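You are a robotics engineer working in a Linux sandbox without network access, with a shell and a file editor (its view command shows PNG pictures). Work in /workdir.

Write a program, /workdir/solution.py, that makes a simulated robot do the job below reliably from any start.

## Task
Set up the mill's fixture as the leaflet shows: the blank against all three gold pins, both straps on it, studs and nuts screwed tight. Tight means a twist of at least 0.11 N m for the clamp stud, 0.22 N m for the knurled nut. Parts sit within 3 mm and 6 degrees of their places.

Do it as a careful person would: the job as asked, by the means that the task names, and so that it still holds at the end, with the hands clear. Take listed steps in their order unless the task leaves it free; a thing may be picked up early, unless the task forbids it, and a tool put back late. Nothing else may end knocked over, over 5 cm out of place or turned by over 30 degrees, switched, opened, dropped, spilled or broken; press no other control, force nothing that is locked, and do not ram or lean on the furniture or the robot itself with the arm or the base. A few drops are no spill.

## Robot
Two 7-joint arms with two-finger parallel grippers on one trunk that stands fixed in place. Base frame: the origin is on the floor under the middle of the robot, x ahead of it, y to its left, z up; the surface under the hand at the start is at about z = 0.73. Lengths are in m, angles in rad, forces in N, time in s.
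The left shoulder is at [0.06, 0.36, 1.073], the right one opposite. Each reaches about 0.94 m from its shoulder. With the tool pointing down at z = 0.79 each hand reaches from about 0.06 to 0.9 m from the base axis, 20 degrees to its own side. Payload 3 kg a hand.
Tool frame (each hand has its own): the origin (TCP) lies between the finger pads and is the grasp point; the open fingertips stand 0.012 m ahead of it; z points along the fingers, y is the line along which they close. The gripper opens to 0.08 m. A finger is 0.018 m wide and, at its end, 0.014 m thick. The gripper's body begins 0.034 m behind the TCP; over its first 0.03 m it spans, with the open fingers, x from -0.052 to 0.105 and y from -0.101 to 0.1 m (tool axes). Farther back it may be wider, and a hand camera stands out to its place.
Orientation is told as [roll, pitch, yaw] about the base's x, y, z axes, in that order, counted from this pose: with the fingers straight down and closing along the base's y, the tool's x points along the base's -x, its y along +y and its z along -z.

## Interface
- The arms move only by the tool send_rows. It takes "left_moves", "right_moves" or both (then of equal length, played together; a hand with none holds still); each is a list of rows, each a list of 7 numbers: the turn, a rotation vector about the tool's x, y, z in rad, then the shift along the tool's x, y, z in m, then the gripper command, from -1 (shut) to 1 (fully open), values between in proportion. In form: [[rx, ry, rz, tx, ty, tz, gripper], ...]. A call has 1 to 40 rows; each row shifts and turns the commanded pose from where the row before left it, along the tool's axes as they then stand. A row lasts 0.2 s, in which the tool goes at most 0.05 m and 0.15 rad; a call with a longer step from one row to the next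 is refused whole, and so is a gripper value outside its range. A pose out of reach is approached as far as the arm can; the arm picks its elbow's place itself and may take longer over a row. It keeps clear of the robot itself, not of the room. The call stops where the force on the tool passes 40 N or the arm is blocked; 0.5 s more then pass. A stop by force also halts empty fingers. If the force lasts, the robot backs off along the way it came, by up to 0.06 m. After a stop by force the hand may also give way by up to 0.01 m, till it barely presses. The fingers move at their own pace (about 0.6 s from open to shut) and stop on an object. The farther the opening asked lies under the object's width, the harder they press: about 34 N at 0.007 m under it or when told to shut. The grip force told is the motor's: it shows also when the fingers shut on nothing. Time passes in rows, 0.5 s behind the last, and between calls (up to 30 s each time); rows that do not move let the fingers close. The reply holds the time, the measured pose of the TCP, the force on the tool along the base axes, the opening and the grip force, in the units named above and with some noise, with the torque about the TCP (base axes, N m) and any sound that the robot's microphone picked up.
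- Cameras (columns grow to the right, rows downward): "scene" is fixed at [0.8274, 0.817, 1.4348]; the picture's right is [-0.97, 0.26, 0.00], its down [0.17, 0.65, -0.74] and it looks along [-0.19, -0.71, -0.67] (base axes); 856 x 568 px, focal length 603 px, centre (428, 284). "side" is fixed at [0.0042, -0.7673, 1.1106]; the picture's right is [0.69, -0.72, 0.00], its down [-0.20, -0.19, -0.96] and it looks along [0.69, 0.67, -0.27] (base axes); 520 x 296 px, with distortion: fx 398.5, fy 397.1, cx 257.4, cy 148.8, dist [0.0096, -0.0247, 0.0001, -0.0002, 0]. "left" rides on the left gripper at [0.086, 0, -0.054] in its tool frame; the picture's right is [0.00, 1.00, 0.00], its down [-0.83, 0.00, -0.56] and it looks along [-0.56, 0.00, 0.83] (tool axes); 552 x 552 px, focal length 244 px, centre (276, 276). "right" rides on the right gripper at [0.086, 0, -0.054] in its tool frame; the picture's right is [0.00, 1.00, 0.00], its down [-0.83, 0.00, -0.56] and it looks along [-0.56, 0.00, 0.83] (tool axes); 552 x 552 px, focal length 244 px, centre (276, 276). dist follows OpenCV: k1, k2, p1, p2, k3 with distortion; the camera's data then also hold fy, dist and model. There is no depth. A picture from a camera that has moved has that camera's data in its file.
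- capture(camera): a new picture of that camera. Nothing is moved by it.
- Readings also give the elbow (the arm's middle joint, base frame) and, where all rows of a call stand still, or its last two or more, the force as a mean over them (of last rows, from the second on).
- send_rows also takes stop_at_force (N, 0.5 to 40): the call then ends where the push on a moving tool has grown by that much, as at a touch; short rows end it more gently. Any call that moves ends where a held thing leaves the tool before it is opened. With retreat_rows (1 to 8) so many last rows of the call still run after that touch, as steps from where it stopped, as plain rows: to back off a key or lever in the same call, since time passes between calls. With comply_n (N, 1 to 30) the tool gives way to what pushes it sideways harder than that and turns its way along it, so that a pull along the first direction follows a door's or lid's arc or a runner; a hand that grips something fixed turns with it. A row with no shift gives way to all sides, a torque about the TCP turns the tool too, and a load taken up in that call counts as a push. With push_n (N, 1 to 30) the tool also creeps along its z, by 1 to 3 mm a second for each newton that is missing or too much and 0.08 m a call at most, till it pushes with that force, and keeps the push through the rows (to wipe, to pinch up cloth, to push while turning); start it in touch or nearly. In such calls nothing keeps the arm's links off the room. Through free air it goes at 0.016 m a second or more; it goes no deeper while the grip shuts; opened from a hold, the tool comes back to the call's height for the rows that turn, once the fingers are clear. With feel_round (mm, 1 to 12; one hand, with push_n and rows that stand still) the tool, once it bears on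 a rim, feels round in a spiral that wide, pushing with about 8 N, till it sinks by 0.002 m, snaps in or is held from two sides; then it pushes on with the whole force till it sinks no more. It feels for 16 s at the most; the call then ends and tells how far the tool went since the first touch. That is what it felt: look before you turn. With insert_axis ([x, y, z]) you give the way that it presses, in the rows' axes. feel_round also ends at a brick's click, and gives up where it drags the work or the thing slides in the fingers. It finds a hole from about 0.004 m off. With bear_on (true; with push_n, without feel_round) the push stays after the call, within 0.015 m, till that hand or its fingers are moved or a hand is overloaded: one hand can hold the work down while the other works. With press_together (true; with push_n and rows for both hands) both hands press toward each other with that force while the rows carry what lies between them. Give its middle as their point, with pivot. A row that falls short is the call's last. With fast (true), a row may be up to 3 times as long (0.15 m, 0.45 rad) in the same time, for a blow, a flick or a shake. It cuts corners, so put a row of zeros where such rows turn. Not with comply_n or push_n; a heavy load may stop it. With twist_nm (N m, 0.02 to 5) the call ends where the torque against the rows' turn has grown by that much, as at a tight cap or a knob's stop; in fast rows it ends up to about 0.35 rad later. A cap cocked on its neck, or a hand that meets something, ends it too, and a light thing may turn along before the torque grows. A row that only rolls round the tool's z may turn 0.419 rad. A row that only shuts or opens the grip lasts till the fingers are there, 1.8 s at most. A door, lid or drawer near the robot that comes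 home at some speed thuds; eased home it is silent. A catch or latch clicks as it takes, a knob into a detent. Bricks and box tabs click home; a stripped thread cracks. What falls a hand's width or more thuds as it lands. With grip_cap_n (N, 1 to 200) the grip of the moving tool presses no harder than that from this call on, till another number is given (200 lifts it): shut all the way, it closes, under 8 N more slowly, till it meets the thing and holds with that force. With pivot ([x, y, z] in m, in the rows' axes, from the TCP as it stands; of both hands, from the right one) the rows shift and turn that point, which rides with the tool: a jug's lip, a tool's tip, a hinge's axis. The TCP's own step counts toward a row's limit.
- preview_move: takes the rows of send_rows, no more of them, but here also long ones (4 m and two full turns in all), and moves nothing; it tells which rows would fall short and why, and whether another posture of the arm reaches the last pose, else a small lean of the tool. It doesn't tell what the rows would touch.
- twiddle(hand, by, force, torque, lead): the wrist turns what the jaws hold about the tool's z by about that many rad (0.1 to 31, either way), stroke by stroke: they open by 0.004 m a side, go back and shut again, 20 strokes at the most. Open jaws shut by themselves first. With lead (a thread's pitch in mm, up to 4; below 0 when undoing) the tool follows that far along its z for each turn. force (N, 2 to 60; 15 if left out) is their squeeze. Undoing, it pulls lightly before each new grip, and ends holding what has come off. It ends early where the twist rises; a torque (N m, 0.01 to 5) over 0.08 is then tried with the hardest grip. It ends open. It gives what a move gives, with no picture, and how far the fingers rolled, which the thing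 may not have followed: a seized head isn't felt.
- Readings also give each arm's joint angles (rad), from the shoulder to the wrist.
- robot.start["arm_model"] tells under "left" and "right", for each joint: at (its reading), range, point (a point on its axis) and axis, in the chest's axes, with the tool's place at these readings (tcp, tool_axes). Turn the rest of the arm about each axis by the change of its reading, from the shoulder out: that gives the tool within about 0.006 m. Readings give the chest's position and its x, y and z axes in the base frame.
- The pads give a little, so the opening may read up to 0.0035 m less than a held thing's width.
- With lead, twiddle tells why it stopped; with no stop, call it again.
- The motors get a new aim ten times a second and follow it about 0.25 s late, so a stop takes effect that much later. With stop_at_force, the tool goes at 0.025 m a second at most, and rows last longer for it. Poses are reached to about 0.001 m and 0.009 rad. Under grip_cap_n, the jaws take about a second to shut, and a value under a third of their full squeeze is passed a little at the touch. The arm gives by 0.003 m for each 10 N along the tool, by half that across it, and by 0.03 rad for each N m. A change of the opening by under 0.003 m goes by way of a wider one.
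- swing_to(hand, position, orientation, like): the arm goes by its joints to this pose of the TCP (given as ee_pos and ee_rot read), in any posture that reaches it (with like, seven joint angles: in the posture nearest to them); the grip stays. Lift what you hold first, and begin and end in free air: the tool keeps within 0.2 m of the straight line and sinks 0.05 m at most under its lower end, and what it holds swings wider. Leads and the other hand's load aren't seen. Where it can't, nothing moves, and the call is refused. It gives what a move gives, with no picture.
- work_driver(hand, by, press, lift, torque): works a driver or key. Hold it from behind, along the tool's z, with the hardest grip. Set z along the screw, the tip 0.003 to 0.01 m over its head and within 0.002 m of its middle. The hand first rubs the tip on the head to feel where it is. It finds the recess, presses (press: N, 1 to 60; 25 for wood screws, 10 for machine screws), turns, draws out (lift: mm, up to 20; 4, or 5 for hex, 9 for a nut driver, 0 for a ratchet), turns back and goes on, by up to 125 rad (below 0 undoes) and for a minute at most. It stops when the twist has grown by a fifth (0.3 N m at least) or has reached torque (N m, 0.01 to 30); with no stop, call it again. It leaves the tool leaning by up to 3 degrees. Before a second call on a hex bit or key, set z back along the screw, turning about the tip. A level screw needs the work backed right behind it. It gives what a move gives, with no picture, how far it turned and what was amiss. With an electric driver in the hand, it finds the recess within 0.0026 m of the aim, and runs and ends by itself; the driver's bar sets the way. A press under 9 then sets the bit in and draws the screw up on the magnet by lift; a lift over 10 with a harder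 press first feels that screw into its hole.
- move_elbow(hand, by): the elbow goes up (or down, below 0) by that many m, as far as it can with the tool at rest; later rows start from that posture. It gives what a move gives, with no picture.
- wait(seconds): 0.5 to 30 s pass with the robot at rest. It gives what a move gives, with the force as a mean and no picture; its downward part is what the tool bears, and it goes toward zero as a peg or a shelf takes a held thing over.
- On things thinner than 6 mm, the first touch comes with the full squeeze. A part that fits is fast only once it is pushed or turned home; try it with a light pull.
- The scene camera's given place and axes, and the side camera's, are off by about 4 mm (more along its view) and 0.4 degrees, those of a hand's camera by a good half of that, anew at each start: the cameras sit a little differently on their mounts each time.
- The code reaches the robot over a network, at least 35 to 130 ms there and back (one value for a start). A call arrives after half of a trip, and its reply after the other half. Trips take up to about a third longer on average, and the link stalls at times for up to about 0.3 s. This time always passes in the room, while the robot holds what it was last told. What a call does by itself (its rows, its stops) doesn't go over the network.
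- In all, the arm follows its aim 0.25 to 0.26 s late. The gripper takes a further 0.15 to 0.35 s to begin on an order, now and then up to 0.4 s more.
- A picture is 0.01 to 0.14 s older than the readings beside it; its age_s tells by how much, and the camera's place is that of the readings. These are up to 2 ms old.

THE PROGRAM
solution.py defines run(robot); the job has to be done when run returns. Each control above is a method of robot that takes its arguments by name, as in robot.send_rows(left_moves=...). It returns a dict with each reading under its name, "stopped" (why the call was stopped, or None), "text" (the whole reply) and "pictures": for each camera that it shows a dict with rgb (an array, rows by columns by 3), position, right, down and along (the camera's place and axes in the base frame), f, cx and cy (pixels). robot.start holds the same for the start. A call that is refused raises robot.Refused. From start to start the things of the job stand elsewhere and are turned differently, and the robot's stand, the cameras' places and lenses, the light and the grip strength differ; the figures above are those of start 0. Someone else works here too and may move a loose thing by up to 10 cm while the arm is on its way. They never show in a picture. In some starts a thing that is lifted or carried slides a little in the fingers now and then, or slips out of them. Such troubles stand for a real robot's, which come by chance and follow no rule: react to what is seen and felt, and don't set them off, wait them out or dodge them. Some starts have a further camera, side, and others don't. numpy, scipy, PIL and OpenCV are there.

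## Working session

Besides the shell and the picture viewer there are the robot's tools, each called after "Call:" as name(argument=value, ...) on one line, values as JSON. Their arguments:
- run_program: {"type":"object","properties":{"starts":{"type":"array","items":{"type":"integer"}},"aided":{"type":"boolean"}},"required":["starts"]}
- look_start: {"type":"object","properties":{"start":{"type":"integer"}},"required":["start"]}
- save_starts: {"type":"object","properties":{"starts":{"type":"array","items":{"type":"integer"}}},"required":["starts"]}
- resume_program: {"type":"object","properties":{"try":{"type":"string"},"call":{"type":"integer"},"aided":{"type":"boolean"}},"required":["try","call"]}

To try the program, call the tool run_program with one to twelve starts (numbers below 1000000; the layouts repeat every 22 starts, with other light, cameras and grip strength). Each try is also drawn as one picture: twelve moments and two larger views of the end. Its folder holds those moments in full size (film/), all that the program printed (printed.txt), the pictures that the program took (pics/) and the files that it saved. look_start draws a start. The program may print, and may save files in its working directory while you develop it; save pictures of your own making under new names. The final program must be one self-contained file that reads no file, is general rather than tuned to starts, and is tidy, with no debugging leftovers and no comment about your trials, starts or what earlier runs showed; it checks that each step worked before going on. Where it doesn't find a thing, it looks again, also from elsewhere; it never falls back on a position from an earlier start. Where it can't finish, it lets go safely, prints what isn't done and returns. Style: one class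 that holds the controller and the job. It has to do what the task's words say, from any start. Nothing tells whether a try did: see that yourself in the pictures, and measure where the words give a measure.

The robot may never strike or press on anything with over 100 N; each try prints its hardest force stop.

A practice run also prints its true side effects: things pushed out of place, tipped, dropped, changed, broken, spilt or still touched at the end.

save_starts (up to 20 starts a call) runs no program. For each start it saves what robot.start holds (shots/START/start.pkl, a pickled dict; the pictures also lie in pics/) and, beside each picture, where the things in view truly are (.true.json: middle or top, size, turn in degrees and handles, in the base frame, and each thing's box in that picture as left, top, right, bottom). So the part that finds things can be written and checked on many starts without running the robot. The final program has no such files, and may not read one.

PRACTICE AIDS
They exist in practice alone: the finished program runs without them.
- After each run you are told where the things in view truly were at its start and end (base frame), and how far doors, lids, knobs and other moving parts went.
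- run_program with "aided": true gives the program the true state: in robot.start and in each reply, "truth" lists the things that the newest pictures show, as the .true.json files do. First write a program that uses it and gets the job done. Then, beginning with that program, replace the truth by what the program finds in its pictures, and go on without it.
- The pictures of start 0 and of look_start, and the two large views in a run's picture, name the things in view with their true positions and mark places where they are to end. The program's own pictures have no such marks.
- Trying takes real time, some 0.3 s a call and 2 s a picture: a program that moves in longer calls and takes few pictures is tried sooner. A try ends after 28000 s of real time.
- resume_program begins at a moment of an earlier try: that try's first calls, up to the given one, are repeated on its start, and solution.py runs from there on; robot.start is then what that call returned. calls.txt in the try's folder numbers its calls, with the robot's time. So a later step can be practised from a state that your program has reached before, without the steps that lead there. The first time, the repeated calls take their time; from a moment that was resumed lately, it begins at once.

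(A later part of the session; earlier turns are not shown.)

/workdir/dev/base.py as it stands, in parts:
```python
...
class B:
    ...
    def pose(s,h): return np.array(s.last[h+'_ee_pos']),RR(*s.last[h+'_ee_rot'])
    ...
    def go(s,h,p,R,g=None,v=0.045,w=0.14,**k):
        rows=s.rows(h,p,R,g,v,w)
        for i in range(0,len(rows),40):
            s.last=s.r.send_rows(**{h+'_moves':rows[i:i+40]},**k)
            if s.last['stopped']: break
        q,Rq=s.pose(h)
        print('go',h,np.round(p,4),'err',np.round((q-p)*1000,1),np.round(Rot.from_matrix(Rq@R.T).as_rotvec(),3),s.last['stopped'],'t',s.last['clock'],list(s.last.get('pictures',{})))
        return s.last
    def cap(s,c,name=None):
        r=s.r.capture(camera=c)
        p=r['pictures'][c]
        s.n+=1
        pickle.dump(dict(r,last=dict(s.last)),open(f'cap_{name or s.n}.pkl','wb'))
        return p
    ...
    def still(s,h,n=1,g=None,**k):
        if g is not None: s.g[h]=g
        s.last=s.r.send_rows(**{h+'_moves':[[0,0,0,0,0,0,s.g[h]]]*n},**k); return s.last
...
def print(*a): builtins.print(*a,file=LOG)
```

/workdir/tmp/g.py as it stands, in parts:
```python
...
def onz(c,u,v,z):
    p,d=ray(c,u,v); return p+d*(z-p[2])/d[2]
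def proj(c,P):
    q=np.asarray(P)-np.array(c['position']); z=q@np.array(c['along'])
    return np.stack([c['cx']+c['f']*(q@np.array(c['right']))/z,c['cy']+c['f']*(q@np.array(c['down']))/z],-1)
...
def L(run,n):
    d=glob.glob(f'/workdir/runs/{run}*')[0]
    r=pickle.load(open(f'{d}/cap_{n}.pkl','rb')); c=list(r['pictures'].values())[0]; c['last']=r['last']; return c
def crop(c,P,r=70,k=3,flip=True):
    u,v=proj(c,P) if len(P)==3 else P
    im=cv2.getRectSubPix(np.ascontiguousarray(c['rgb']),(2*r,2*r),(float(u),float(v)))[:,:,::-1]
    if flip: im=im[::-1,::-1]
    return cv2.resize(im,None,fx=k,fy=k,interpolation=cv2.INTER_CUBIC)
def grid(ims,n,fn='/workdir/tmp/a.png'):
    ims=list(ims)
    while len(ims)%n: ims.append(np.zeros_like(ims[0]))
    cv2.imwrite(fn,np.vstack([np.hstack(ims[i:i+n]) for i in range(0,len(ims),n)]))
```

View /workdir/tmp/a.png

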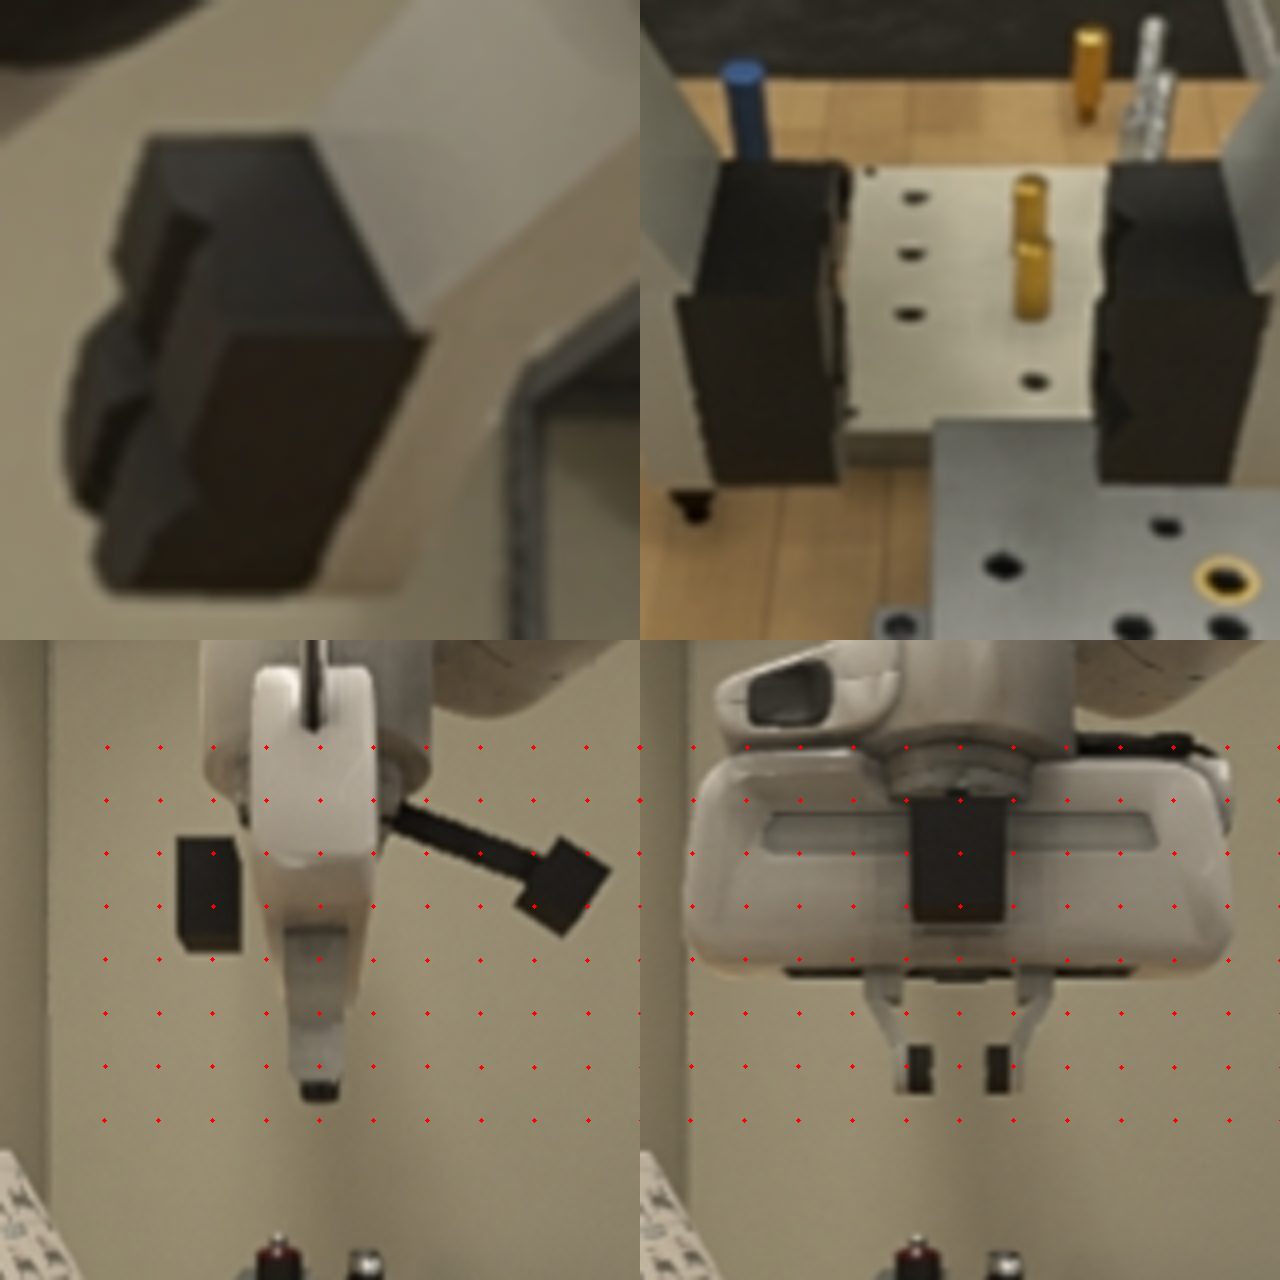

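```bash
cd /workdir/tmp; cat >> g.py <<'E'
def ortho(c,C,z,hx,hy,res,yaw=0):
    a=np.arange(hx,-hx-1e-9,-res); b=np.arange(hy,-hy-1e-9,-res)
    A,Bb=np.meshgrid(a,b,indexing='ij')
    P=np.stack([C[0]+A*np.cos(yaw)-Bb*np.sin(yaw),C[1]+A*np.sin(yaw)+Bb*np.cos(yaw),np.full_like(A,z)],-1)
    uv=proj(c,P).astype(np.float32)
    return cv2.remap(np.ascontiguousarray(c['rgb']),uv[...,0]-.5,uv[...,1]-.5,cv2.INTER_CUBIC)[:,:,::-1]
E
python3 -c "
from g import *
grid([ortho(L('007',n),[.61,-.015],.785,.09,.16,.0004) for n in ['left0','left1','left3','left8','right2','right7']],2)
for n in ['left6','left5','right6','right7']: print(L('007',n)['last']['text'].replace('\n','; '))
"
```

```text
clock: 24.2; left_ee_pos: [0.63, -0.0674, 0.9176]; left_ee_rot: [0.265, 0.399, -0.55]; left_ft_force: [-0.3, 0.4, -0.2]; left_mean force: [0.09, -0.19, 0.15]; left_wrist_torque: [-0.02, 0.02, 0.02]; left_width: 0.08; left_finger_force: 0.0; left_joint angles: [0.686, 1.26, 0.103, 0.405, -0.304, 1.909, 0.096]; left_elbow: [0.3075, 0.1482, 1.09]; right_ee_pos: [0.5008, -0.4509, 1.0491]; right_ee_rot: [0.0, 0.0, 0.0]; right_ft_force: [-0.1, 0.5, 0.4]; right_mean force: [-0.13, -0.25, -0.04]; right_wrist_torque: [0.0, 0.01, 0.02]; right_width: 0.0799; right_finger_force: 0.2; right_joint angles: [0.08, -0.278, -0.272, 2.423, -0.089, 0.99, -0.134]; right_elbow: [0.0495, -0.3827, 1.3987]; left joints allow a turn about the tool's z of: [3.84, -1.92]; chest position: [0.0001, 0.0001, 1.073]; chest axes: [[1.0, 0.0, 0.0], [0.0, 1.0, 0.0], [0.0, 0.0, 1.0]]
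clock: 21.1; left_ee_pos: [0.6177, -0.0608, 0.9203]; left_ee_rot: [0.0, 0.4, -1.398]; left_ft_force: [1.0, 0.2, -0.7]; left_mean force: [0.06, 0.34, -0.2]; left_wrist_torque: [0.0, -0.01, -0.03]; left_width: 0.08; left_finger_force: 0.1; left_joint angles: [0.557, 0.867, 0.258, 1.131, -0.431, 1.508, -0.536]; left_elbow: [0.2984, 0.1859, 1.2153]; right_ee_pos: [0.5009, -0.4508, 1.049]; right_ee_rot: [0.0, 0.0, 0.0]; right_ft_force: [0.7, -0.2, -0.4]; right_mean force: [-0.24, 0.26, -0.01]; right_wrist_torque: [0.03, 0.01, 0.01]; right_width: 0.0799; right_finger_force: 0.1; right_joint angles: [0.08, -0.278, -0.272, 2.423, -0.089, 0.99, -0.134]; right_elbow: [0.0495, -0.3827, 1.3987]; left joints allow a turn about the tool's z of: [3.316, -2.793]; chest position: [0.0001, 0.0001, 1.073]; chest axes: [[1.0, 0.0, 0.0], [0.0, 1.0, 0.0], [0.0, 0.0, 1.0]]
clock: 89.5; left_ee_pos: [0.5009, 0.4485, 1.0502]; left_ee_rot: [-0.002, 0.002, -0.004]; left_ft_force: [-0.4, -0.3, -0.5]; left_mean force: [-0.04, -0.47, 0.11]; left_wrist_torque: [0.0, 0.01, -0.03]; left_width: 0.08; left_finger_force: 0.1; left_joint angles: [-0.099, -0.269, -0.096, 2.421, -0.03, 0.991, -0.178]; left_elbow: [0.0515, 0.3664, 1.3986]; right_ee_pos: [0.6405, -0.0703, 0.9142]; right_ee_rot: [0.394, 0.304, 0.003]; right_ft_force: [0.8, -0.6, 0.5]; right_mean force: [0.14, 0.07, -0.04]; right_wrist_torque: [-0.04, -0.03, 0.01]; right_width: 0.0799; right_finger_force: 0.1; right_joint angles: [0.239, 0.565, 0.129, 1.693, 0.464, 1.077, 0.148]; right_elbow: [0.2894, -0.2899, 1.2981]; right joints allow a turn about the tool's z of: [2.094, -4.538]; chest position: [0.0001, 0.0001, 1.073]; chest axes: [[1.0, 0.0, 0.0], [0.0, 1.0, 0.0], [0.0, 0.0, 1.0]]
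clock: 93.6; left_ee_pos: [0.5009, 0.4485, 1.0502]; left_ee_rot: [-0.002, 0.002, -0.004]; left_ft_force: [-0.4, 0.2, 0.1]; left_mean force: [-0.15, -0.08, -0.08]; left_wrist_torque: [-0.04, 0.01, 0.0]; left_width: 0.08; left_finger_force: 0.1; left_joint angles: [-0.099, -0.269, -0.096, 2.421, -0.03, 0.991, -0.178]; left_elbow: [0.0515, 0.3664, 1.3986]; right_ee_pos: [0.6397, 0.0397, 0.9164]; right_ee_rot: [-0.389, 0.293, 0.001]; right_ft_force: [-0.1, 0.0, 0.0]; right_mean force: [0.11, 0.06, -0.05]; right_wrist_torque: [-0.02, 0.01, -0.01]; right_width: 0.0799; right_finger_force: 0.0; right_joint angles: [0.768, 1.265, -0.463, 0.438, 0.255, 1.929, 0.49]; right_elbow: [0.3169, -0.1605, 1.0988]; right joints allow a turn about the tool's z of: [0.0, 0.0]; chest position: [0.0001, 0.0001, 1.073]; chest axes: [[1.0, 0.0, 0.0], [0.0, 1.0, 0.0], [0.0, 0.0, 1.0]]
```

View /workdir/tmp/a.png

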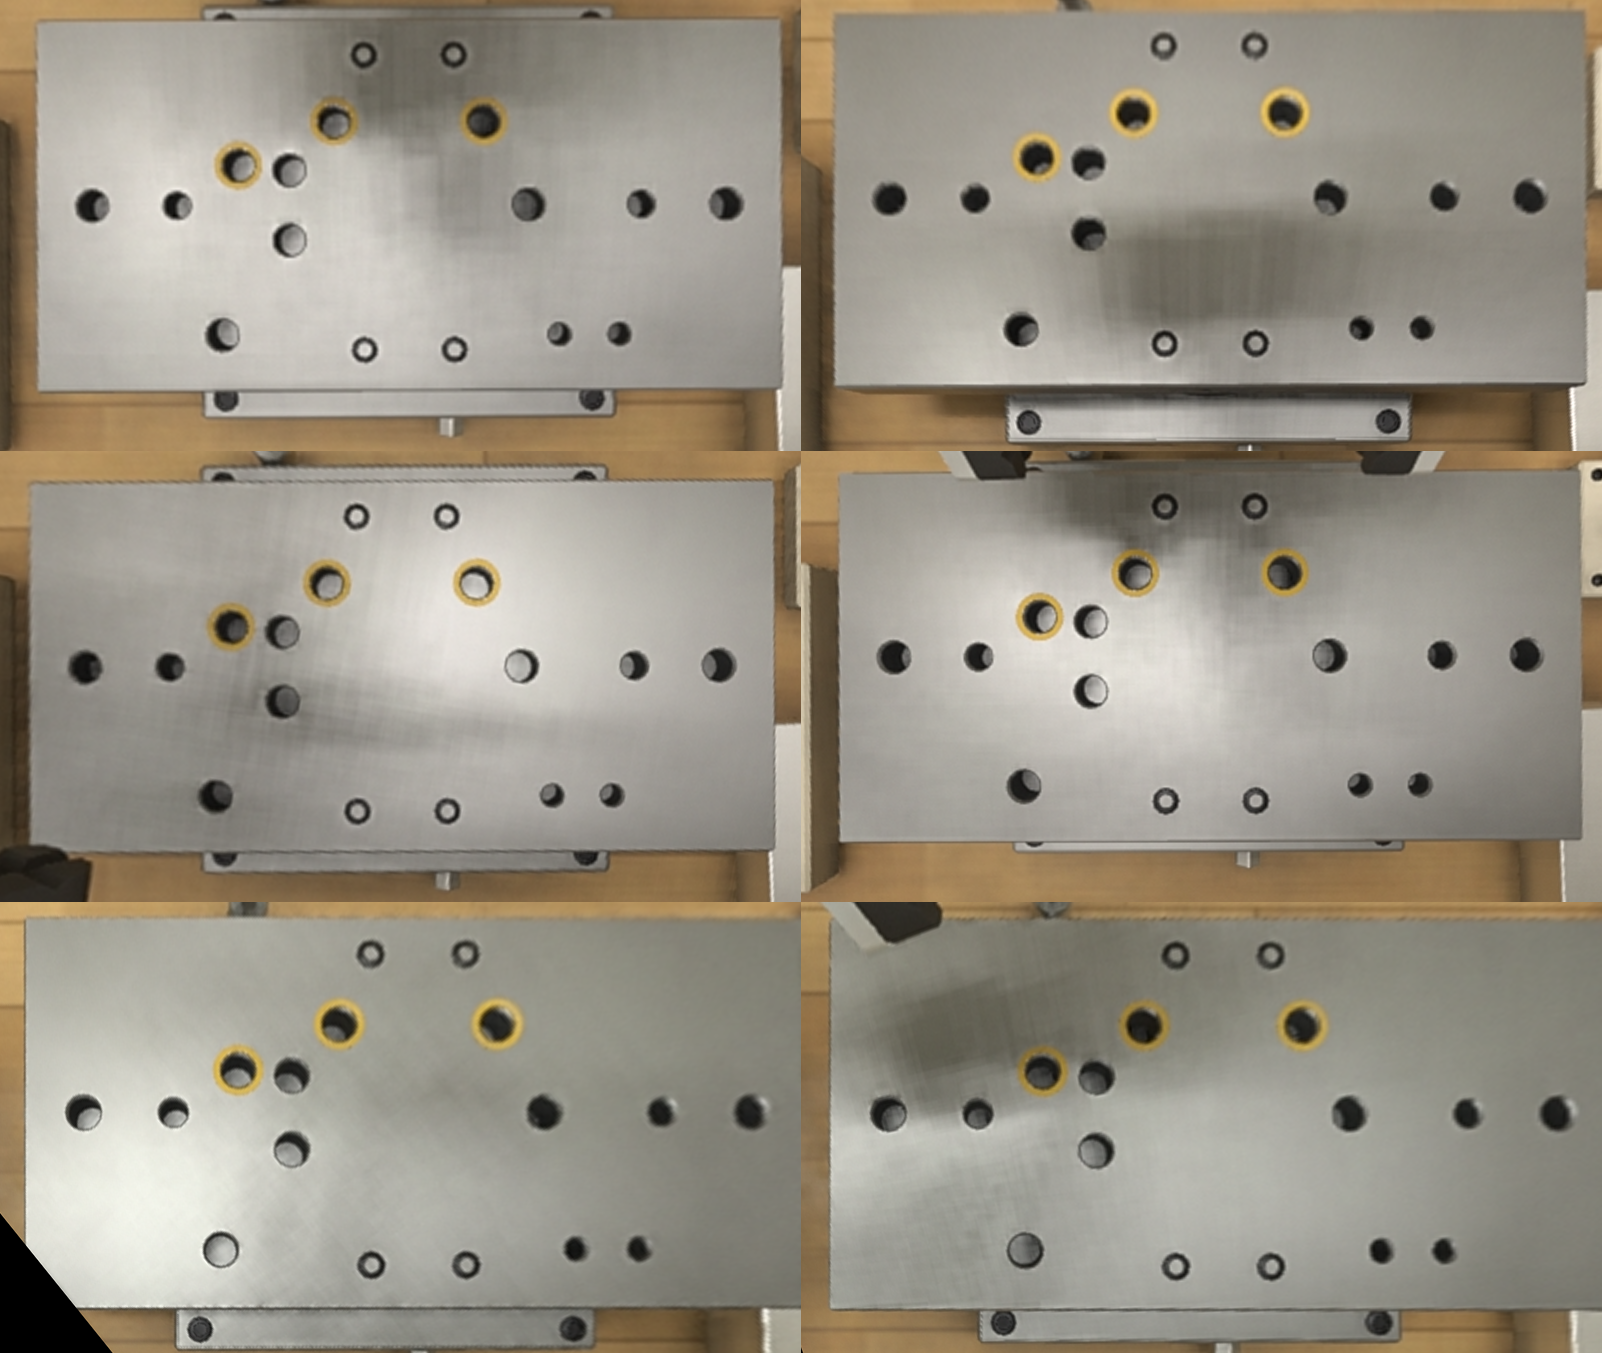

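```bash
cd /workdir/tmp; cat > ba.py <<'E'
from g import *
from scipy.spatial.transform import Rotation as Rot
from scipy.optimize import least_squares
from scipy import ndimage as ndi
R0=np.diag([-1.,1,-1])
def RR(roll=0,pitch=0,yaw=0): return Rot.from_euler('xyz',[roll,pitch,yaw]).as_matrix()@R0
F=[('g',33,30,9.5),('g',33,-30,9.5),('g',16,68,9.5),('s',60,18,5),('s',60,-18,5),('s',-60,18,5),('s',-60,-18,5),
('h',0,128,6.7),('h',0,94,5.8),('h',14,48,6.7),('h',-14,48,6.7),('h',0,-48,6.7),('h',0,-94,5.8),('h',0,-128,6.7),('h',-52,75,6.7),('h',-52,-60,4.8),('h',-52,-84,4.8)]
PT=np.array([f[1:3] for f in F],float)
def rings(c):
    im=c['rgb'].astype(np.float32); r,g,b=im.transpose(2,0,1)
    m=((g-b)/(r+10)>.25)&(g/(r+1)>.65)
    cs,hi=cv2.findContours(m.astype(np.uint8),cv2.RETR_CCOMP,cv2.CHAIN_APPROX_NONE)
    out=[]
    for k,h in zip(cs,hi[0]):
        if h[3]<0 and h[2]>=0 and 12<len(k)<130: out.append(k[:,0].mean(0)+.5)
    return np.array(out)
def measure(c,H):
    im=c['rgb'].astype(np.float32); L=np.log(im+8)
    ch={'g':L[...,0]-L[...,2],'s':-L.mean(2),'h':-L.mean(2)}
    th=np.linspace(0,2*np.pi,48,endpoint=False); U=np.stack([np.cos(th),np.sin(th)],1)
    out=[];rad=[]
    for (k,u,v,r) in F:
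        p=np.array([u,v],float); 
        for w in (2.5,1.5,1.2):
            s=np.arange(-w,w+.01,.1)
            Q=p+U[:,None]*(r+s)[None,:,None]
            uv=cv2.perspectiveTransform(Q,H)-.5
            pr=ndi.map_coordinates(ch[k],[uv[...,1],uv[...,0]],order=1,mode='nearest')
            gr=-ndi.gaussian_filter1d(pr,3,axis=1,order=1,mode='nearest')
            i=gr.argmax(1); d=s[i]; W=np.minimum(gr.max(1),np.median(gr.max(1))).clip(0)
            A=np.c_[U,np.ones(48)]; ww=W.copy()+1e-9
            for _ in range(5):
                x=np.linalg.lstsq(A*ww[:,None],d*ww,rcond=None)[0]; e=d-A@x; ww=(W+1e-9)/np.sqrt(1+(e/.25)**2)
            p=p+x[:2]
        ok=np.median(np.abs(e))<.2 and np.median(W)>.008 and abs(x[2])<.7
        out.append(cv2.perspectiveTransform(p[None,None],H)[0,0] if ok else [np.nan]*2); rad.append(r+x[2])
    return np.array(out),np.array(rad)
def obs(c,C):
    P=np.c_[PT/1000+C,np.full(len(PT),.785)]; pr=proj(c,P)
    rg=rings(c); m=np.array([rg[np.linalg.norm(rg-pr[i],axis=1).argmin()] for i in range(3)])
    if np.abs(m-pr[:3]).max()>25: return None,None
    W=np.array([onz(c,*q,.785)[:2] for q in m]); M=cv2.estimateAffinePartial2D(PT[:3],W)[0]
    pr=proj(c,np.c_[PT@M[:,:2].T+M[:,2],np.full(len(PT),.785)])
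    H=cv2.findHomography(PT,pr)[0]
    for _ in range(3):
        o,rad=measure(c,H); ok=np.isfinite(o[:,0])
        H=cv2.findHomography(np.r_[PT[ok],PT],np.r_[o[ok],pr] ,0)[0] if ok.sum()<8 else cv2.findHomography(PT[ok],o[ok],cv2.RANSAC,1.5)[0]
    return o,rad
if __name__=='__main__':
  V=[];RAD=[]
  for hi,h in enumerate(('left','right')):
    for i in range(9):
        c=L('007',f'{h}{i}'); o,rad=obs(c,np.array([.61,-.015]))
        Rc=np.c_[c['right'],c['down'],c['along']]; l=c['last']; Rt=RR(*l[h+'_ee_rot'])
        print(h,i,None if o is None else np.isfinite(o[:,0]).sum(),np.round(Rt.T@(c['position']-l[h+'_ee_pos']),4),np.round(Rt.T@c['along'],4),c['age_s'])
        if o is not None: V.append((hi,c,o)); RAD.append(rad)
  print(np.round(np.median(RAD,0),2))
  def res(x,use):
    pl=Rot.from_rotvec(x[3:6]).as_matrix(); pts=PT+x[26:].reshape(-1,2)
    P=np.c_[pts/1000,np.zeros(len(PT))]@pl.T+x[:3]+[.61,-.015,.785]
    out=[]
    for hi,c,o in V:
        y=x[6+10*hi:16+10*hi]*use
        Rc=np.c_[c['right'],c['down'],c['along']]
        q=((P-c['position'])@Rc-y[:3])@Rot.from_rotvec(y[3:6]).as_matrix()
        n=q[:,:2]/q[:,2:]; n=n*(1+y[7]*(n**2).sum(1,keepdims=True))
        e=n*c['f']*(1+y[6])+276+y[8:10]*100-o
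        out.append(np.nan_to_num(e).ravel())
    return np.r_[np.concatenate(out),x[26:]*.05,x[6:26]*1e-3]
  for use in ([1]*6+[0]*4,[1]*7+[0]*3,[1]*10):
    r=least_squares(res,np.zeros(26+2*len(PT)),args=(np.array(use),),loss='soft_l1',f_scale=.3,x_scale='jac')
    x=r.x; print('rms',np.sqrt((r.fun**2).mean()),np.median(np.abs(r.fun)),np.round(x[:6],4)); print(np.round(x[6:16],4),np.round(x[16:26],4))
    print(np.round(r.fun[:len(V)*34].reshape(len(V),17,2).mean(1).T,2))
  print(np.round(PT+x[26:].reshape(-1,2),2).T)
E
python3 ba.py
```

```text
left 0 17 [ 0.0862  0.0002 -0.0543] [-0.5621 -0.0009  0.8271] 0.026
left 1 17 [ 0.0862  0.0004 -0.0546] [-5.619e-01 -4.000e-04  8.272e-01] 0.019
left 2 17 [ 0.0859  0.0004 -0.0544] [-0.5618  0.0009  0.8273] 0.044
left 3 17 [ 0.0855  0.0001 -0.0545] [-5.621e-01  4.000e-04  8.270e-01] 0.036
left 4 17 [ 0.0859 -0.0003 -0.0545] [-5.619e-01 -1.000e-04  8.271e-01] 0.032
left 5 17 [ 0.0861 -0.0005 -0.0545] [-5.623e-01 -2.000e-04  8.269e-01] 0.024
left 6 15 [ 0.0861 -0.0002 -0.0546] [-5.616e-01 -1.000e-04  8.274e-01] 0.028
left 7 17 [ 0.086   0.0001 -0.0545] [-5.617e-01  3.000e-04  8.274e-01] 0.045
left 8 17 [ 0.0858  0.     -0.0545] [-0.5614  0.      0.8275] 0.045
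right 0 17 [ 0.0857 -0.0004 -0.0551] [-5.629e-01  3.000e-04  8.265e-01] 0.029
right 1 17 [ 0.0855 -0.0005 -0.0553] [-5.621e-01  6.000e-04  8.271e-01] 0.032
right 2 16 [ 0.085   0.0001 -0.0554] [-5.615e-01 -6.000e-04  8.275e-01] 0.024
right 3 16 [ 0.0853  0.0001 -0.0552] [-5.635e-01  6.000e-04  8.261e-01] 0.016
right 4 16 [ 0.0858 -0.0005 -0.0552] [-5.626e-01  7.000e-04  8.268e-01] 0.025
right 5 17 [ 0.0865 -0.0002 -0.055 ] [-5.626e-01  2.000e-04  8.266e-01] 0.017
right 6 16 [ 0.0856 -0.0002 -0.0555] [-0.562   0.001   0.8271] 0.039
right 7 15 [ 0.0854 -0.0009 -0.055 ] [-5.621e-01 -1.000e-04  8.270e-01] 0.031
right 8 17 [ 0.0859 -0.0006 -0.0554] [-5.628e-01 -1.000e-04  8.266e-01] 0.047
[9.47 9.49 9.41 4.96 4.97 4.99 5.02 6.14 5.3  6.31 6.51 6.43 5.25 6.08
 6.33 4.39 4.37]
rms 0.3772464858134866 0.22385876086569567 [ 0.0051 -0.0051  0.0048 -0.0001 -0.0065 -0.0014]
[-0.0016 -0.002  -0.0062  0.0021 -0.0011  0.005  -0.     -0.      0.
 -0.    ] [ 0.0011 -0.0011  0.0059 -0.0046 -0.0018  0.0024  0.      0.      0.
  0.    ]
[[ 0.06 -0.35 -0.46  0.06  0.3   0.46  0.29 -0.49  0.    0.1   0.14 -0.43
  -0.66  0.17  0.2  -0.22  0.28  0.07]
 [ 0.3   0.1  -0.08 -0.67  0.14  0.22  0.19 -0.01 -0.37  0.03 -0.1  -0.36
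  -0.35  0.13  0.66  0.07 -0.04  0.09]]
rms 0.3761411039705481 0.21506506354060662 [ 0.0051 -0.0051  0.0048 -0.0005 -0.0058 -0.0009]
[-0.0016 -0.002  -0.0068  0.0018 -0.0009  0.0045 -0.003  -0.      0.
 -0.    ] [ 0.0011 -0.0011  0.0064 -0.0053 -0.0017  0.0019 -0.0084  0.     -0.
 -0.    ]
[[ 0.05 -0.35 -0.46  0.08  0.29  0.42  0.29 -0.49  0.    0.09  0.15 -0.41
  -0.68  0.14  0.22 -0.25  0.3   0.06]
 [ 0.3   0.11 -0.07 -0.64  0.14  0.21  0.18 -0.01 -0.39  0.04 -0.06 -0.38
  -0.35  0.1   0.67  0.09 -0.01  0.05]]
rms 0.37188812973681445 0.20129592417268327 [ 0.0051 -0.0051  0.005  -0.0007 -0.0062 -0.0009]
[-0.0017 -0.0023 -0.0059  0.0077 -0.0029  0.0044 -0.01   -0.0017 -0.0063
 -0.0204] [ 0.0012 -0.0009  0.0057 -0.0039 -0.0019  0.0019 -0.0098  0.0022  0.0003
 -0.004 ]
[[ 0.04 -0.33 -0.46  0.06  0.28  0.4   0.25 -0.44  0.08  0.1   0.15 -0.38
  -0.65  0.12  0.22 -0.23  0.28  0.05]
 [ 0.24  0.09 -0.07 -0.58  0.14  0.24  0.18 -0.02 -0.31  0.03 -0.02 -0.34
  -0.34  0.11  0.64  0.1  -0.    0.03]]
[[  33.75   33.73   16.16   60.49   60.45  -58.86  -58.88   -0.29   -0.33
    13.59  -14.54   -0.49   -0.38   -0.38  -52.65  -52.65  -52.68]
 [  30.18  -30.56   69.09   18.06  -18.34   18.17  -18.36  128.2    93.93
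    48.2    48.23  -48.19  -93.67 -127.87   75.33  -60.59  -84.8 ]]
```

```bash
cd /workdir/tmp; cat > ba2.py <<'E'
from ba import *
import ba
V=[]
for hi,h in enumerate(('left','right')):
    D=[]
    for i in range(9):
        c=L('007',f'{h}{i}'); o,rad=obs(c,np.array([.61,-.015])); V.append((hi,c,o))
        l=c['last']; Rt=RR(*l[h+'_ee_rot']); D.append(c['position']-Rt@[.086,0,-.0545]-l[h+'_ee_pos'])
    print(np.round(np.array(D).T*1000,2))
def res(x,use):
    pts=PT+x[32:].reshape(-1,2)
    out=[]
    for hi,c,o in V:
        z=x[6*hi:6*hi+6]
        P=np.c_[pts/1000,np.zeros(len(PT))]@Rot.from_rotvec(z[3:6]).as_matrix().T+z[:3]+[.61,-.015,.785]
        y=x[12+10*hi:22+10*hi]*use
        Rc=np.c_[c['right'],c['down'],c['along']]
        q=((P-c['position'])@Rc-y[:3])@Rot.from_rotvec(y[3:6]).as_matrix()
        n=q[:,:2]/q[:,2:]; n=n*(1+y[7]*(n**2).sum(1,keepdims=True))
        e=n*c['f']*(1+y[6])+276+y[8:10]*100-o
        out.append(np.nan_to_num(e).ravel())
    return np.r_[np.concatenate(out),x[32:]*.2,x[12:32]*1e-3]
np.set_printoptions(suppress=True,linewidth=150)
for use in ([1]*6+[0]*4,[1]*7+[0]*3,[1]*10):
    r=least_squares(res,np.zeros(32+2*len(PT)),args=(np.array(use),),loss='soft_l1',f_scale=.3,x_scale='jac')
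    x=r.x; print('rms',np.sqrt((r.fun**2).mean()),np.median(np.abs(r.fun)),np.round(x[:12],4)); print(np.round(x[12:22],4),np.round(x[22:32],4))
    print(np.round(r.fun[:len(V)*34].reshape(len(V),17,2).mean(1).T,2))
    print(np.round(PT+x[32:].reshape(-1,2),2).T)
E
python3 ba2.py
```

```text
[[-0.23 -0.16 -0.29  0.01 -0.22 -0.53 -0.2  -0.03  0.16]
 [ 0.22  0.38  0.31  0.47 -0.27 -0.02 -0.17  0.06  0.05]
 [-0.13  0.14 -0.1  -0.17  0.    0.01  0.02 -0.05 -0.06]]
[[ 0.49  0.49  0.66  0.25  0.54  0.19  0.63  0.79  0.5 ]
 [-0.41 -0.54 -0.72 -0.86 -0.19 -0.28 -0.58 -0.6  -0.61]
 [ 0.41  0.83  0.92  0.41  0.74  0.63  0.64  0.58  0.8 ]]
rms 0.2602254075987555 0.13549848770695405 [ 0.0047 -0.0048  0.0043 -0.0007 -0.0087 -0.0011  0.0053 -0.0055  0.0052  0.001  -0.0059 -0.004 ]
[-0.0013 -0.0029 -0.0055  0.0003 -0.0009  0.0046 -0.     -0.     -0.     -0.    ] [ 0.0007 -0.0004  0.0059 -0.0029 -0.0019  0.0051  0.     -0.     -0.     -0.    ]
[[ 0.18 -0.23 -0.22  0.2   0.04 -0.06  0.04 -0.14  0.17  0.03  0.05 -0.09 -0.03 -0.03  0.09 -0.02  0.02  0.02]
 [ 0.27 -0.09  0.14 -0.01 -0.24  0.09  0.04  0.04 -0.17  0.11  0.13  0.07 -0.19 -0.09 -0.02  0.2  -0.05 -0.05]]
[[  33.36   33.36   15.98   59.8    59.76  -58.23  -58.23   -0.2    -0.31   13.46  -14.33   -0.42   -0.3    -0.31  -52.09  -52.04  -52.08]
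 [  29.89  -30.15   68.38   17.92  -18.07   18.02  -18.1   126.86   92.94   47.69   47.72  -47.59  -92.59 -126.43   74.65  -59.84  -83.84]]
rms 0.2596082692810923 0.13541840336951338 [ 0.0047 -0.0047  0.0043 -0.0009 -0.0082 -0.0008  0.0053 -0.0055  0.0053  0.001  -0.0058 -0.004 ]
[-0.0014 -0.0029 -0.0057  0.0002 -0.0008  0.0043 -0.0002 -0.     -0.      0.    ] [ 0.0007 -0.0004  0.0062 -0.0031 -0.0018  0.0051 -0.003   0.      0.     -0.    ]
[[ 0.17 -0.23 -0.22  0.2   0.04 -0.06  0.04 -0.14  0.17  0.03  0.05 -0.08 -0.04 -0.04  0.1  -0.02  0.02  0.02]
 [ 0.27 -0.09  0.14 -0.01 -0.24  0.09  0.04  0.04 -0.17  0.11  0.15  0.07 -0.2  -0.09 -0.02  0.2  -0.04 -0.08]]
[[  33.41   33.41   15.99   59.89   59.85  -58.31  -58.31   -0.2    -0.31   13.48  -14.36   -0.43   -0.31   -0.31  -52.16  -52.11  -52.14]
 [  29.92  -30.2    68.46   17.93  -18.11   18.03  -18.13  127.01   93.06   47.75   47.78  -47.67  -92.72 -126.59   74.73  -59.92  -83.94]]
rms 0.25823066357894564 0.12120471085475515 [ 0.0047 -0.0047  0.0044 -0.0009 -0.0087 -0.0002  0.0054 -0.0055  0.0054  0.0005 -0.0059 -0.0036]
[-0.0013 -0.0029 -0.0055  0.0004  0.0003  0.0038 -0.0056 -0.0049  0.0033 -0.0031] [ 0.0007 -0.0004  0.0064 -0.0001 -0.0019  0.0046 -0.0084 -0.0016 -0.     -0.0106]
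[[ 0.17 -0.23 -0.23  0.21  0.05 -0.06  0.04 -0.14  0.14  0.03  0.06 -0.07 -0.04 -0.05  0.1  -0.05  0.02  0.01]
 [ 0.25 -0.08  0.12  0.01 -0.22  0.09  0.03  0.03 -0.15  0.07  0.16  0.08 -0.18 -0.09 -0.    0.2  -0.04 -0.05]]
[[  33.57   33.57   16.08   60.17   60.13  -58.58  -58.58   -0.2    -0.31   13.55  -14.41   -0.42   -0.3    -0.32  -52.43  -52.37  -52.41]
 [  30.03  -30.36   68.76   17.99  -18.22   18.09  -18.24  127.7    93.51   47.93   47.97  -47.91  -93.19 -127.33   75.09  -60.24  -84.39]]
```

```bash
cd /workdir/tmp; cat >> g.py <<'E'
from scipy.spatial.transform import Rotation as Rot
CAL9={'left':[-0.0013,-0.0029,-0.0055,0.0003,-0.0009,0.0046],'right':[0.0007,-0.0004,0.0059,-0.0029,-0.0019,0.0051]}
def fix(c,y):
    c=dict(c); Rc=np.c_[c['right'],c['down'],c['along']]
    c['position']=c['position']+Rc@y[:3]; Rc=Rc@Rot.from_rotvec(y[3:6]).as_matrix()
    c['right'],c['down'],c['along']=Rc.T; return c
def overlay(c,P,lines,r=50,k=8):
    im=crop(c,P,r,k,False).copy(); u0=proj(c,P)
    for l in lines:
        q=(proj(c,np.array(l))-.5-(u0-(r-.5))+.5)*k-.5
        cv2.polylines(im,[np.round(q*16).astype(np.int32)],False,(0,255,0),1,cv2.LINE_AA,4)
    return im[::-1,::-1]
def rev(P,prof,ax=(0,0,1)):
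    t=np.linspace(0,2*np.pi,40); ax=np.array(ax,float); e1=np.cross(ax,[.3,.9,.1]); e1/=np.linalg.norm(e1); e2=np.cross(ax,e1)
    return [np.array(P)+ax*z/1000+r/1000*(np.outer(np.cos(t),e1)+np.outer(np.sin(t),e2)) for r,z in prof]
E
python3 -c "
from g import *
ims=[]
def S(nm,h,P,prof,zc,r=50): 
    c=fix(L('007',nm),CAL9[h]); ims.append(cv2.resize(overlay(c,np.array(P)+[0,0,zc/1000],rev(P,prof),r,8),(560,560),interpolation=cv2.INTER_AREA))
S('studa','left',[.632,.352,.74],[(10,10),(10,44),(5,44),(5,84)],45,65)
S('pina','left',[.617,.469,.73],[(5.5,0),(8,12),(8,43),(7,44)],22)
S('posta','left',[.446,.401,.73],[(5.5,0),(10,12),(10,53),(9,54)],27)
S('btna','left',[.447,.148,.73],[(5.5,0),(9,12),(9,25),(8,26)],13,35)
S('balla','left',[.72,.042,.73],[(5.5,0),(9,12),(9,24),(8,42)],25,35)
S('washa','right',[.68,-.243,.742],[(13,8),(13,13),(5.5,13)],10,35)
grid(ims,3)
"
```

```text
(no output)
```

View /workdir/tmp/a.png

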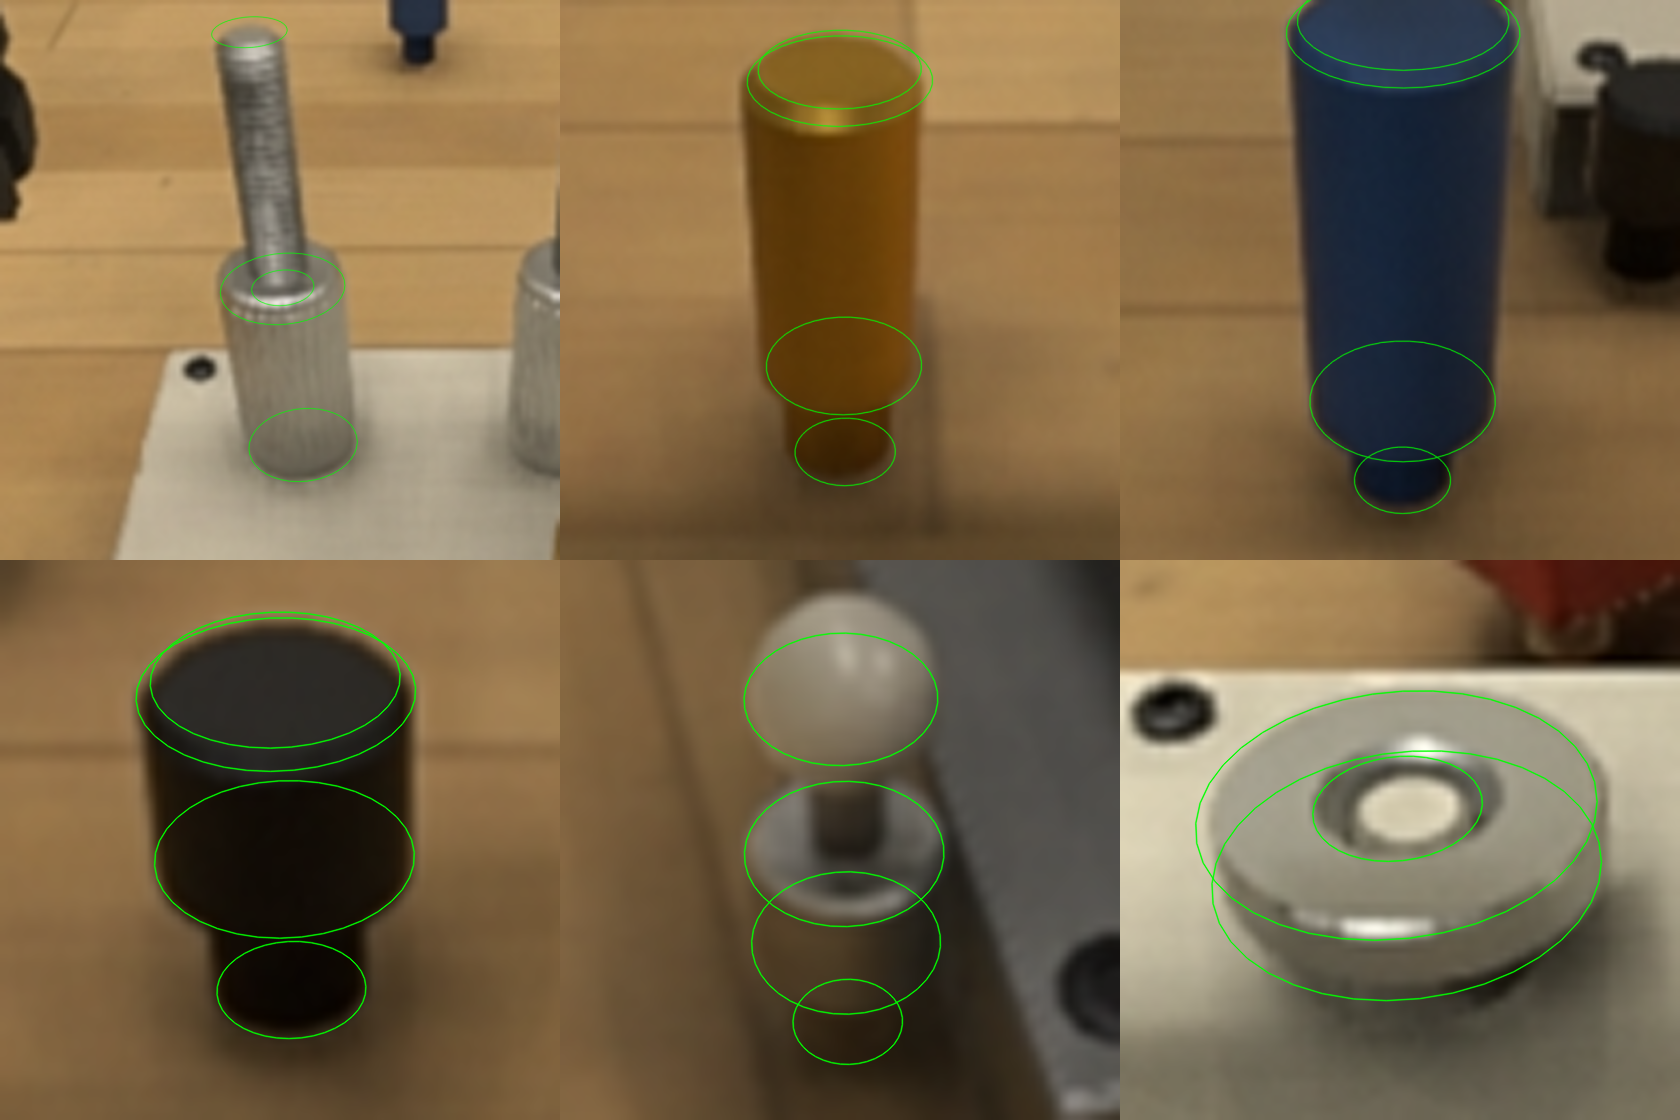

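```bash
cd /workdir; cat >> dev/base.py <<'E'
def brief(r,h):
    keep=[l for l in r['text'].split('\n') if not l.startswith(('chest','right_' if h=='left' else 'left_',h+'_joint',h+'_elbow',h+' joints'))]
    print('   ','; '.join(keep).replace(h+'_',''))
def fine(b,h,p,R,n=3,tol=.0003,**k):
    for i in range(n):
        b.go(h,p,R,**k)
        if np.linalg.norm(b.pose(h)[0]-p)<tol or b.last['stopped']: break
E
cat > dev/e1.py <<'E'
def run(robot):
    b=B(robot); h='left'; R=RR()
    C=np.array([.6144,-.0198,.7893])
    b.go('right',[.5,-.45,1.05],RR())
    p=np.array([.632,.352,.86])
    b.go(h,p,R,g=-.3)
    for i in range(2): b.still(h,2); print(np.round((b.pose(h)[0]-p)*1000,1))
    for i in range(4): b.go(h,p,R)
    fine(b,h,np.array([.632,.352,.80]),R)
    brief(b.still(h,1,g=-1),h)
    b.go(h,[.632,.352,.88],R); brief(b.last,h); b.cap(h,'stud0')
    H=C+[0,.093,0]
    b.go(h,H+[0,0,.09],R)
    fine(b,h,H+[0,0,.064],R); b.cap(h,'stud1')
    b.go(h,H+[0,0,.045],R,v=.002,stop_at_force=4); brief(b.last,h); b.cap(h,'stud2')
    brief(b.still(h,3,push_n=6),h)
    for i in range(3):
        b.last=robot.twiddle(hand=h,by=12,force=20,torque=.16,lead=1.5); brief(b.last,h); b.cap(h,f'stud3{i}')
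    b.g[h]=-.3
    b.go(h,b.pose(h)[0]+[0,0,.07],b.pose(h)[1])
    for nm,P,zt,wd,hole,off in (('btn',[.447,.148],.026,.018,[.014,.0478],0),('btn2',[.463,.316],.026,.018,[-.014,.0478],.001),('pin',[.617,.469],.044,.016,[.0336,.030],.002)):
        g=(wd+.014)/.04-1
        b.go(h,[*b.pose(h)[0][:2],.90],R,g=g); b.go(h,[*P,.90],R)
        fine(b,h,np.array([*P,.73+zt+.03]),R); b.cap(h,nm+'0')
        zg=.73+max(.024,zt-.008)
        fine(b,h,np.array([*P,zg]),R,v=.015)
        brief(b.still(h,1,g=-1),h); b.cap(h,nm+'1')
        b.go(h,[*P,.92],R)
        H=C+[hole[0]+off,hole[1],zg-.73]
        b.go(h,[*H[:2],.92],R)
        fine(b,h,H+[0,0,.004],R); b.cap(h,nm+'2')
        b.go(h,H+[0,0,-.016],R,v=.002,stop_at_force=5); brief(b.last,h); b.cap(h,nm+'3')
        brief(b.still(h,4,push_n=15,feel_round=3),h);b.cap(h,nm+'4')
        b.go(h,b.pose(h)[0]+[0,0,.003],R,v=.001,stop_at_force=3); brief(b.last,h)
        b.still(h,1,g=(wd+.008)/.04-1)
        b.go(h,b.pose(h)[0]+[0,0,.05],R); b.cap(h,nm+'5')
E
cat dev/base.py dev/e1.py > solution.py
```

```text
(no output)
```

Call:
run_program(starts=[9])

```text
start 9: the program ran to its end; ended at 255 s after 100 calls; force stops 2, the hardest at 40 N; side effects: none; picture: runs/008_start9/film.png
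truly, at the start (base frame, m): rest button middle [0.463, 0.316, 0.743], turned 40.0 degrees; locating pin middle [0.617, 0.469, 0.752], turned 140.0 degrees; rest button middle [0.447, 0.148, 0.743], turned 80.0 degrees; locating pin middle [0.58, 0.304, 0.76], turned -90.0 degrees; rest button middle [0.488, 0.368, 0.743], turned 109.0 degrees; locating pin middle [0.58, 0.256, 0.76], turned -90.0 degrees; datum ball middle [0.72, 0.042, 0.755], turned -162.0 degrees; setting block middle [0.743, -0.258, 0.746], turned 130.0 degrees; flat blank middle [0.53, -0.212, 0.744], turned 2.0 degrees; heel post middle [0.446, 0.401, 0.757], turned -16.0 degrees; toe strap middle [0.59, -0.313, 0.737], turned -23.0 degrees; thick washer middle [0.68, -0.243, 0.752], turned -90.0 degrees; heel post middle [0.844, 0.332, 0.757], turned 8.0 degrees; toe strap middle [0.501, -0.465, 0.737], turned -129.0 degrees; thick washer middle [0.68, -0.289, 0.752], turned -90.0 degrees; clamp stud middle [0.632, 0.352, 0.782], turned -90.0 degrees
truly, at the end (base frame, m): rest button middle [0.586, 0.027, 0.799], turned 99.0 degrees; locating pin middle [0.649, 0.01, 0.8], turned 145.0 degrees; rest button middle [0.624, 0.025, 0.797], turned 123.0 degrees; locating pin middle [0.58, 0.304, 0.76], turned -90.0 degrees; rest button middle [0.488, 0.368, 0.743], turned 109.0 degrees; locating pin middle [0.58, 0.256, 0.76], turned -90.0 degrees; datum ball middle [0.72, 0.042, 0.755], turned -162.0 degrees; setting block middle [0.743, -0.258, 0.746], turned 130.0 degrees; flat blank middle [0.53, -0.212, 0.744], turned 2.0 degrees; heel post middle [0.446, 0.401, 0.757], turned -16.0 degrees; toe strap middle [0.59, -0.313, 0.737], turned -23.0 degrees; thick washer middle [0.68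, -0.243, 0.752], turned -90.0 degrees; heel post middle [0.844, 0.332, 0.757], turned 8.0 degrees; toe strap middle [0.501, -0.465, 0.737], turned -129.0 degrees; thick washer middle [0.68, -0.289, 0.752], turned -90.0 degrees; clamp stud middle [0.615, 0.073, 0.823], turned 61.0 degrees
```

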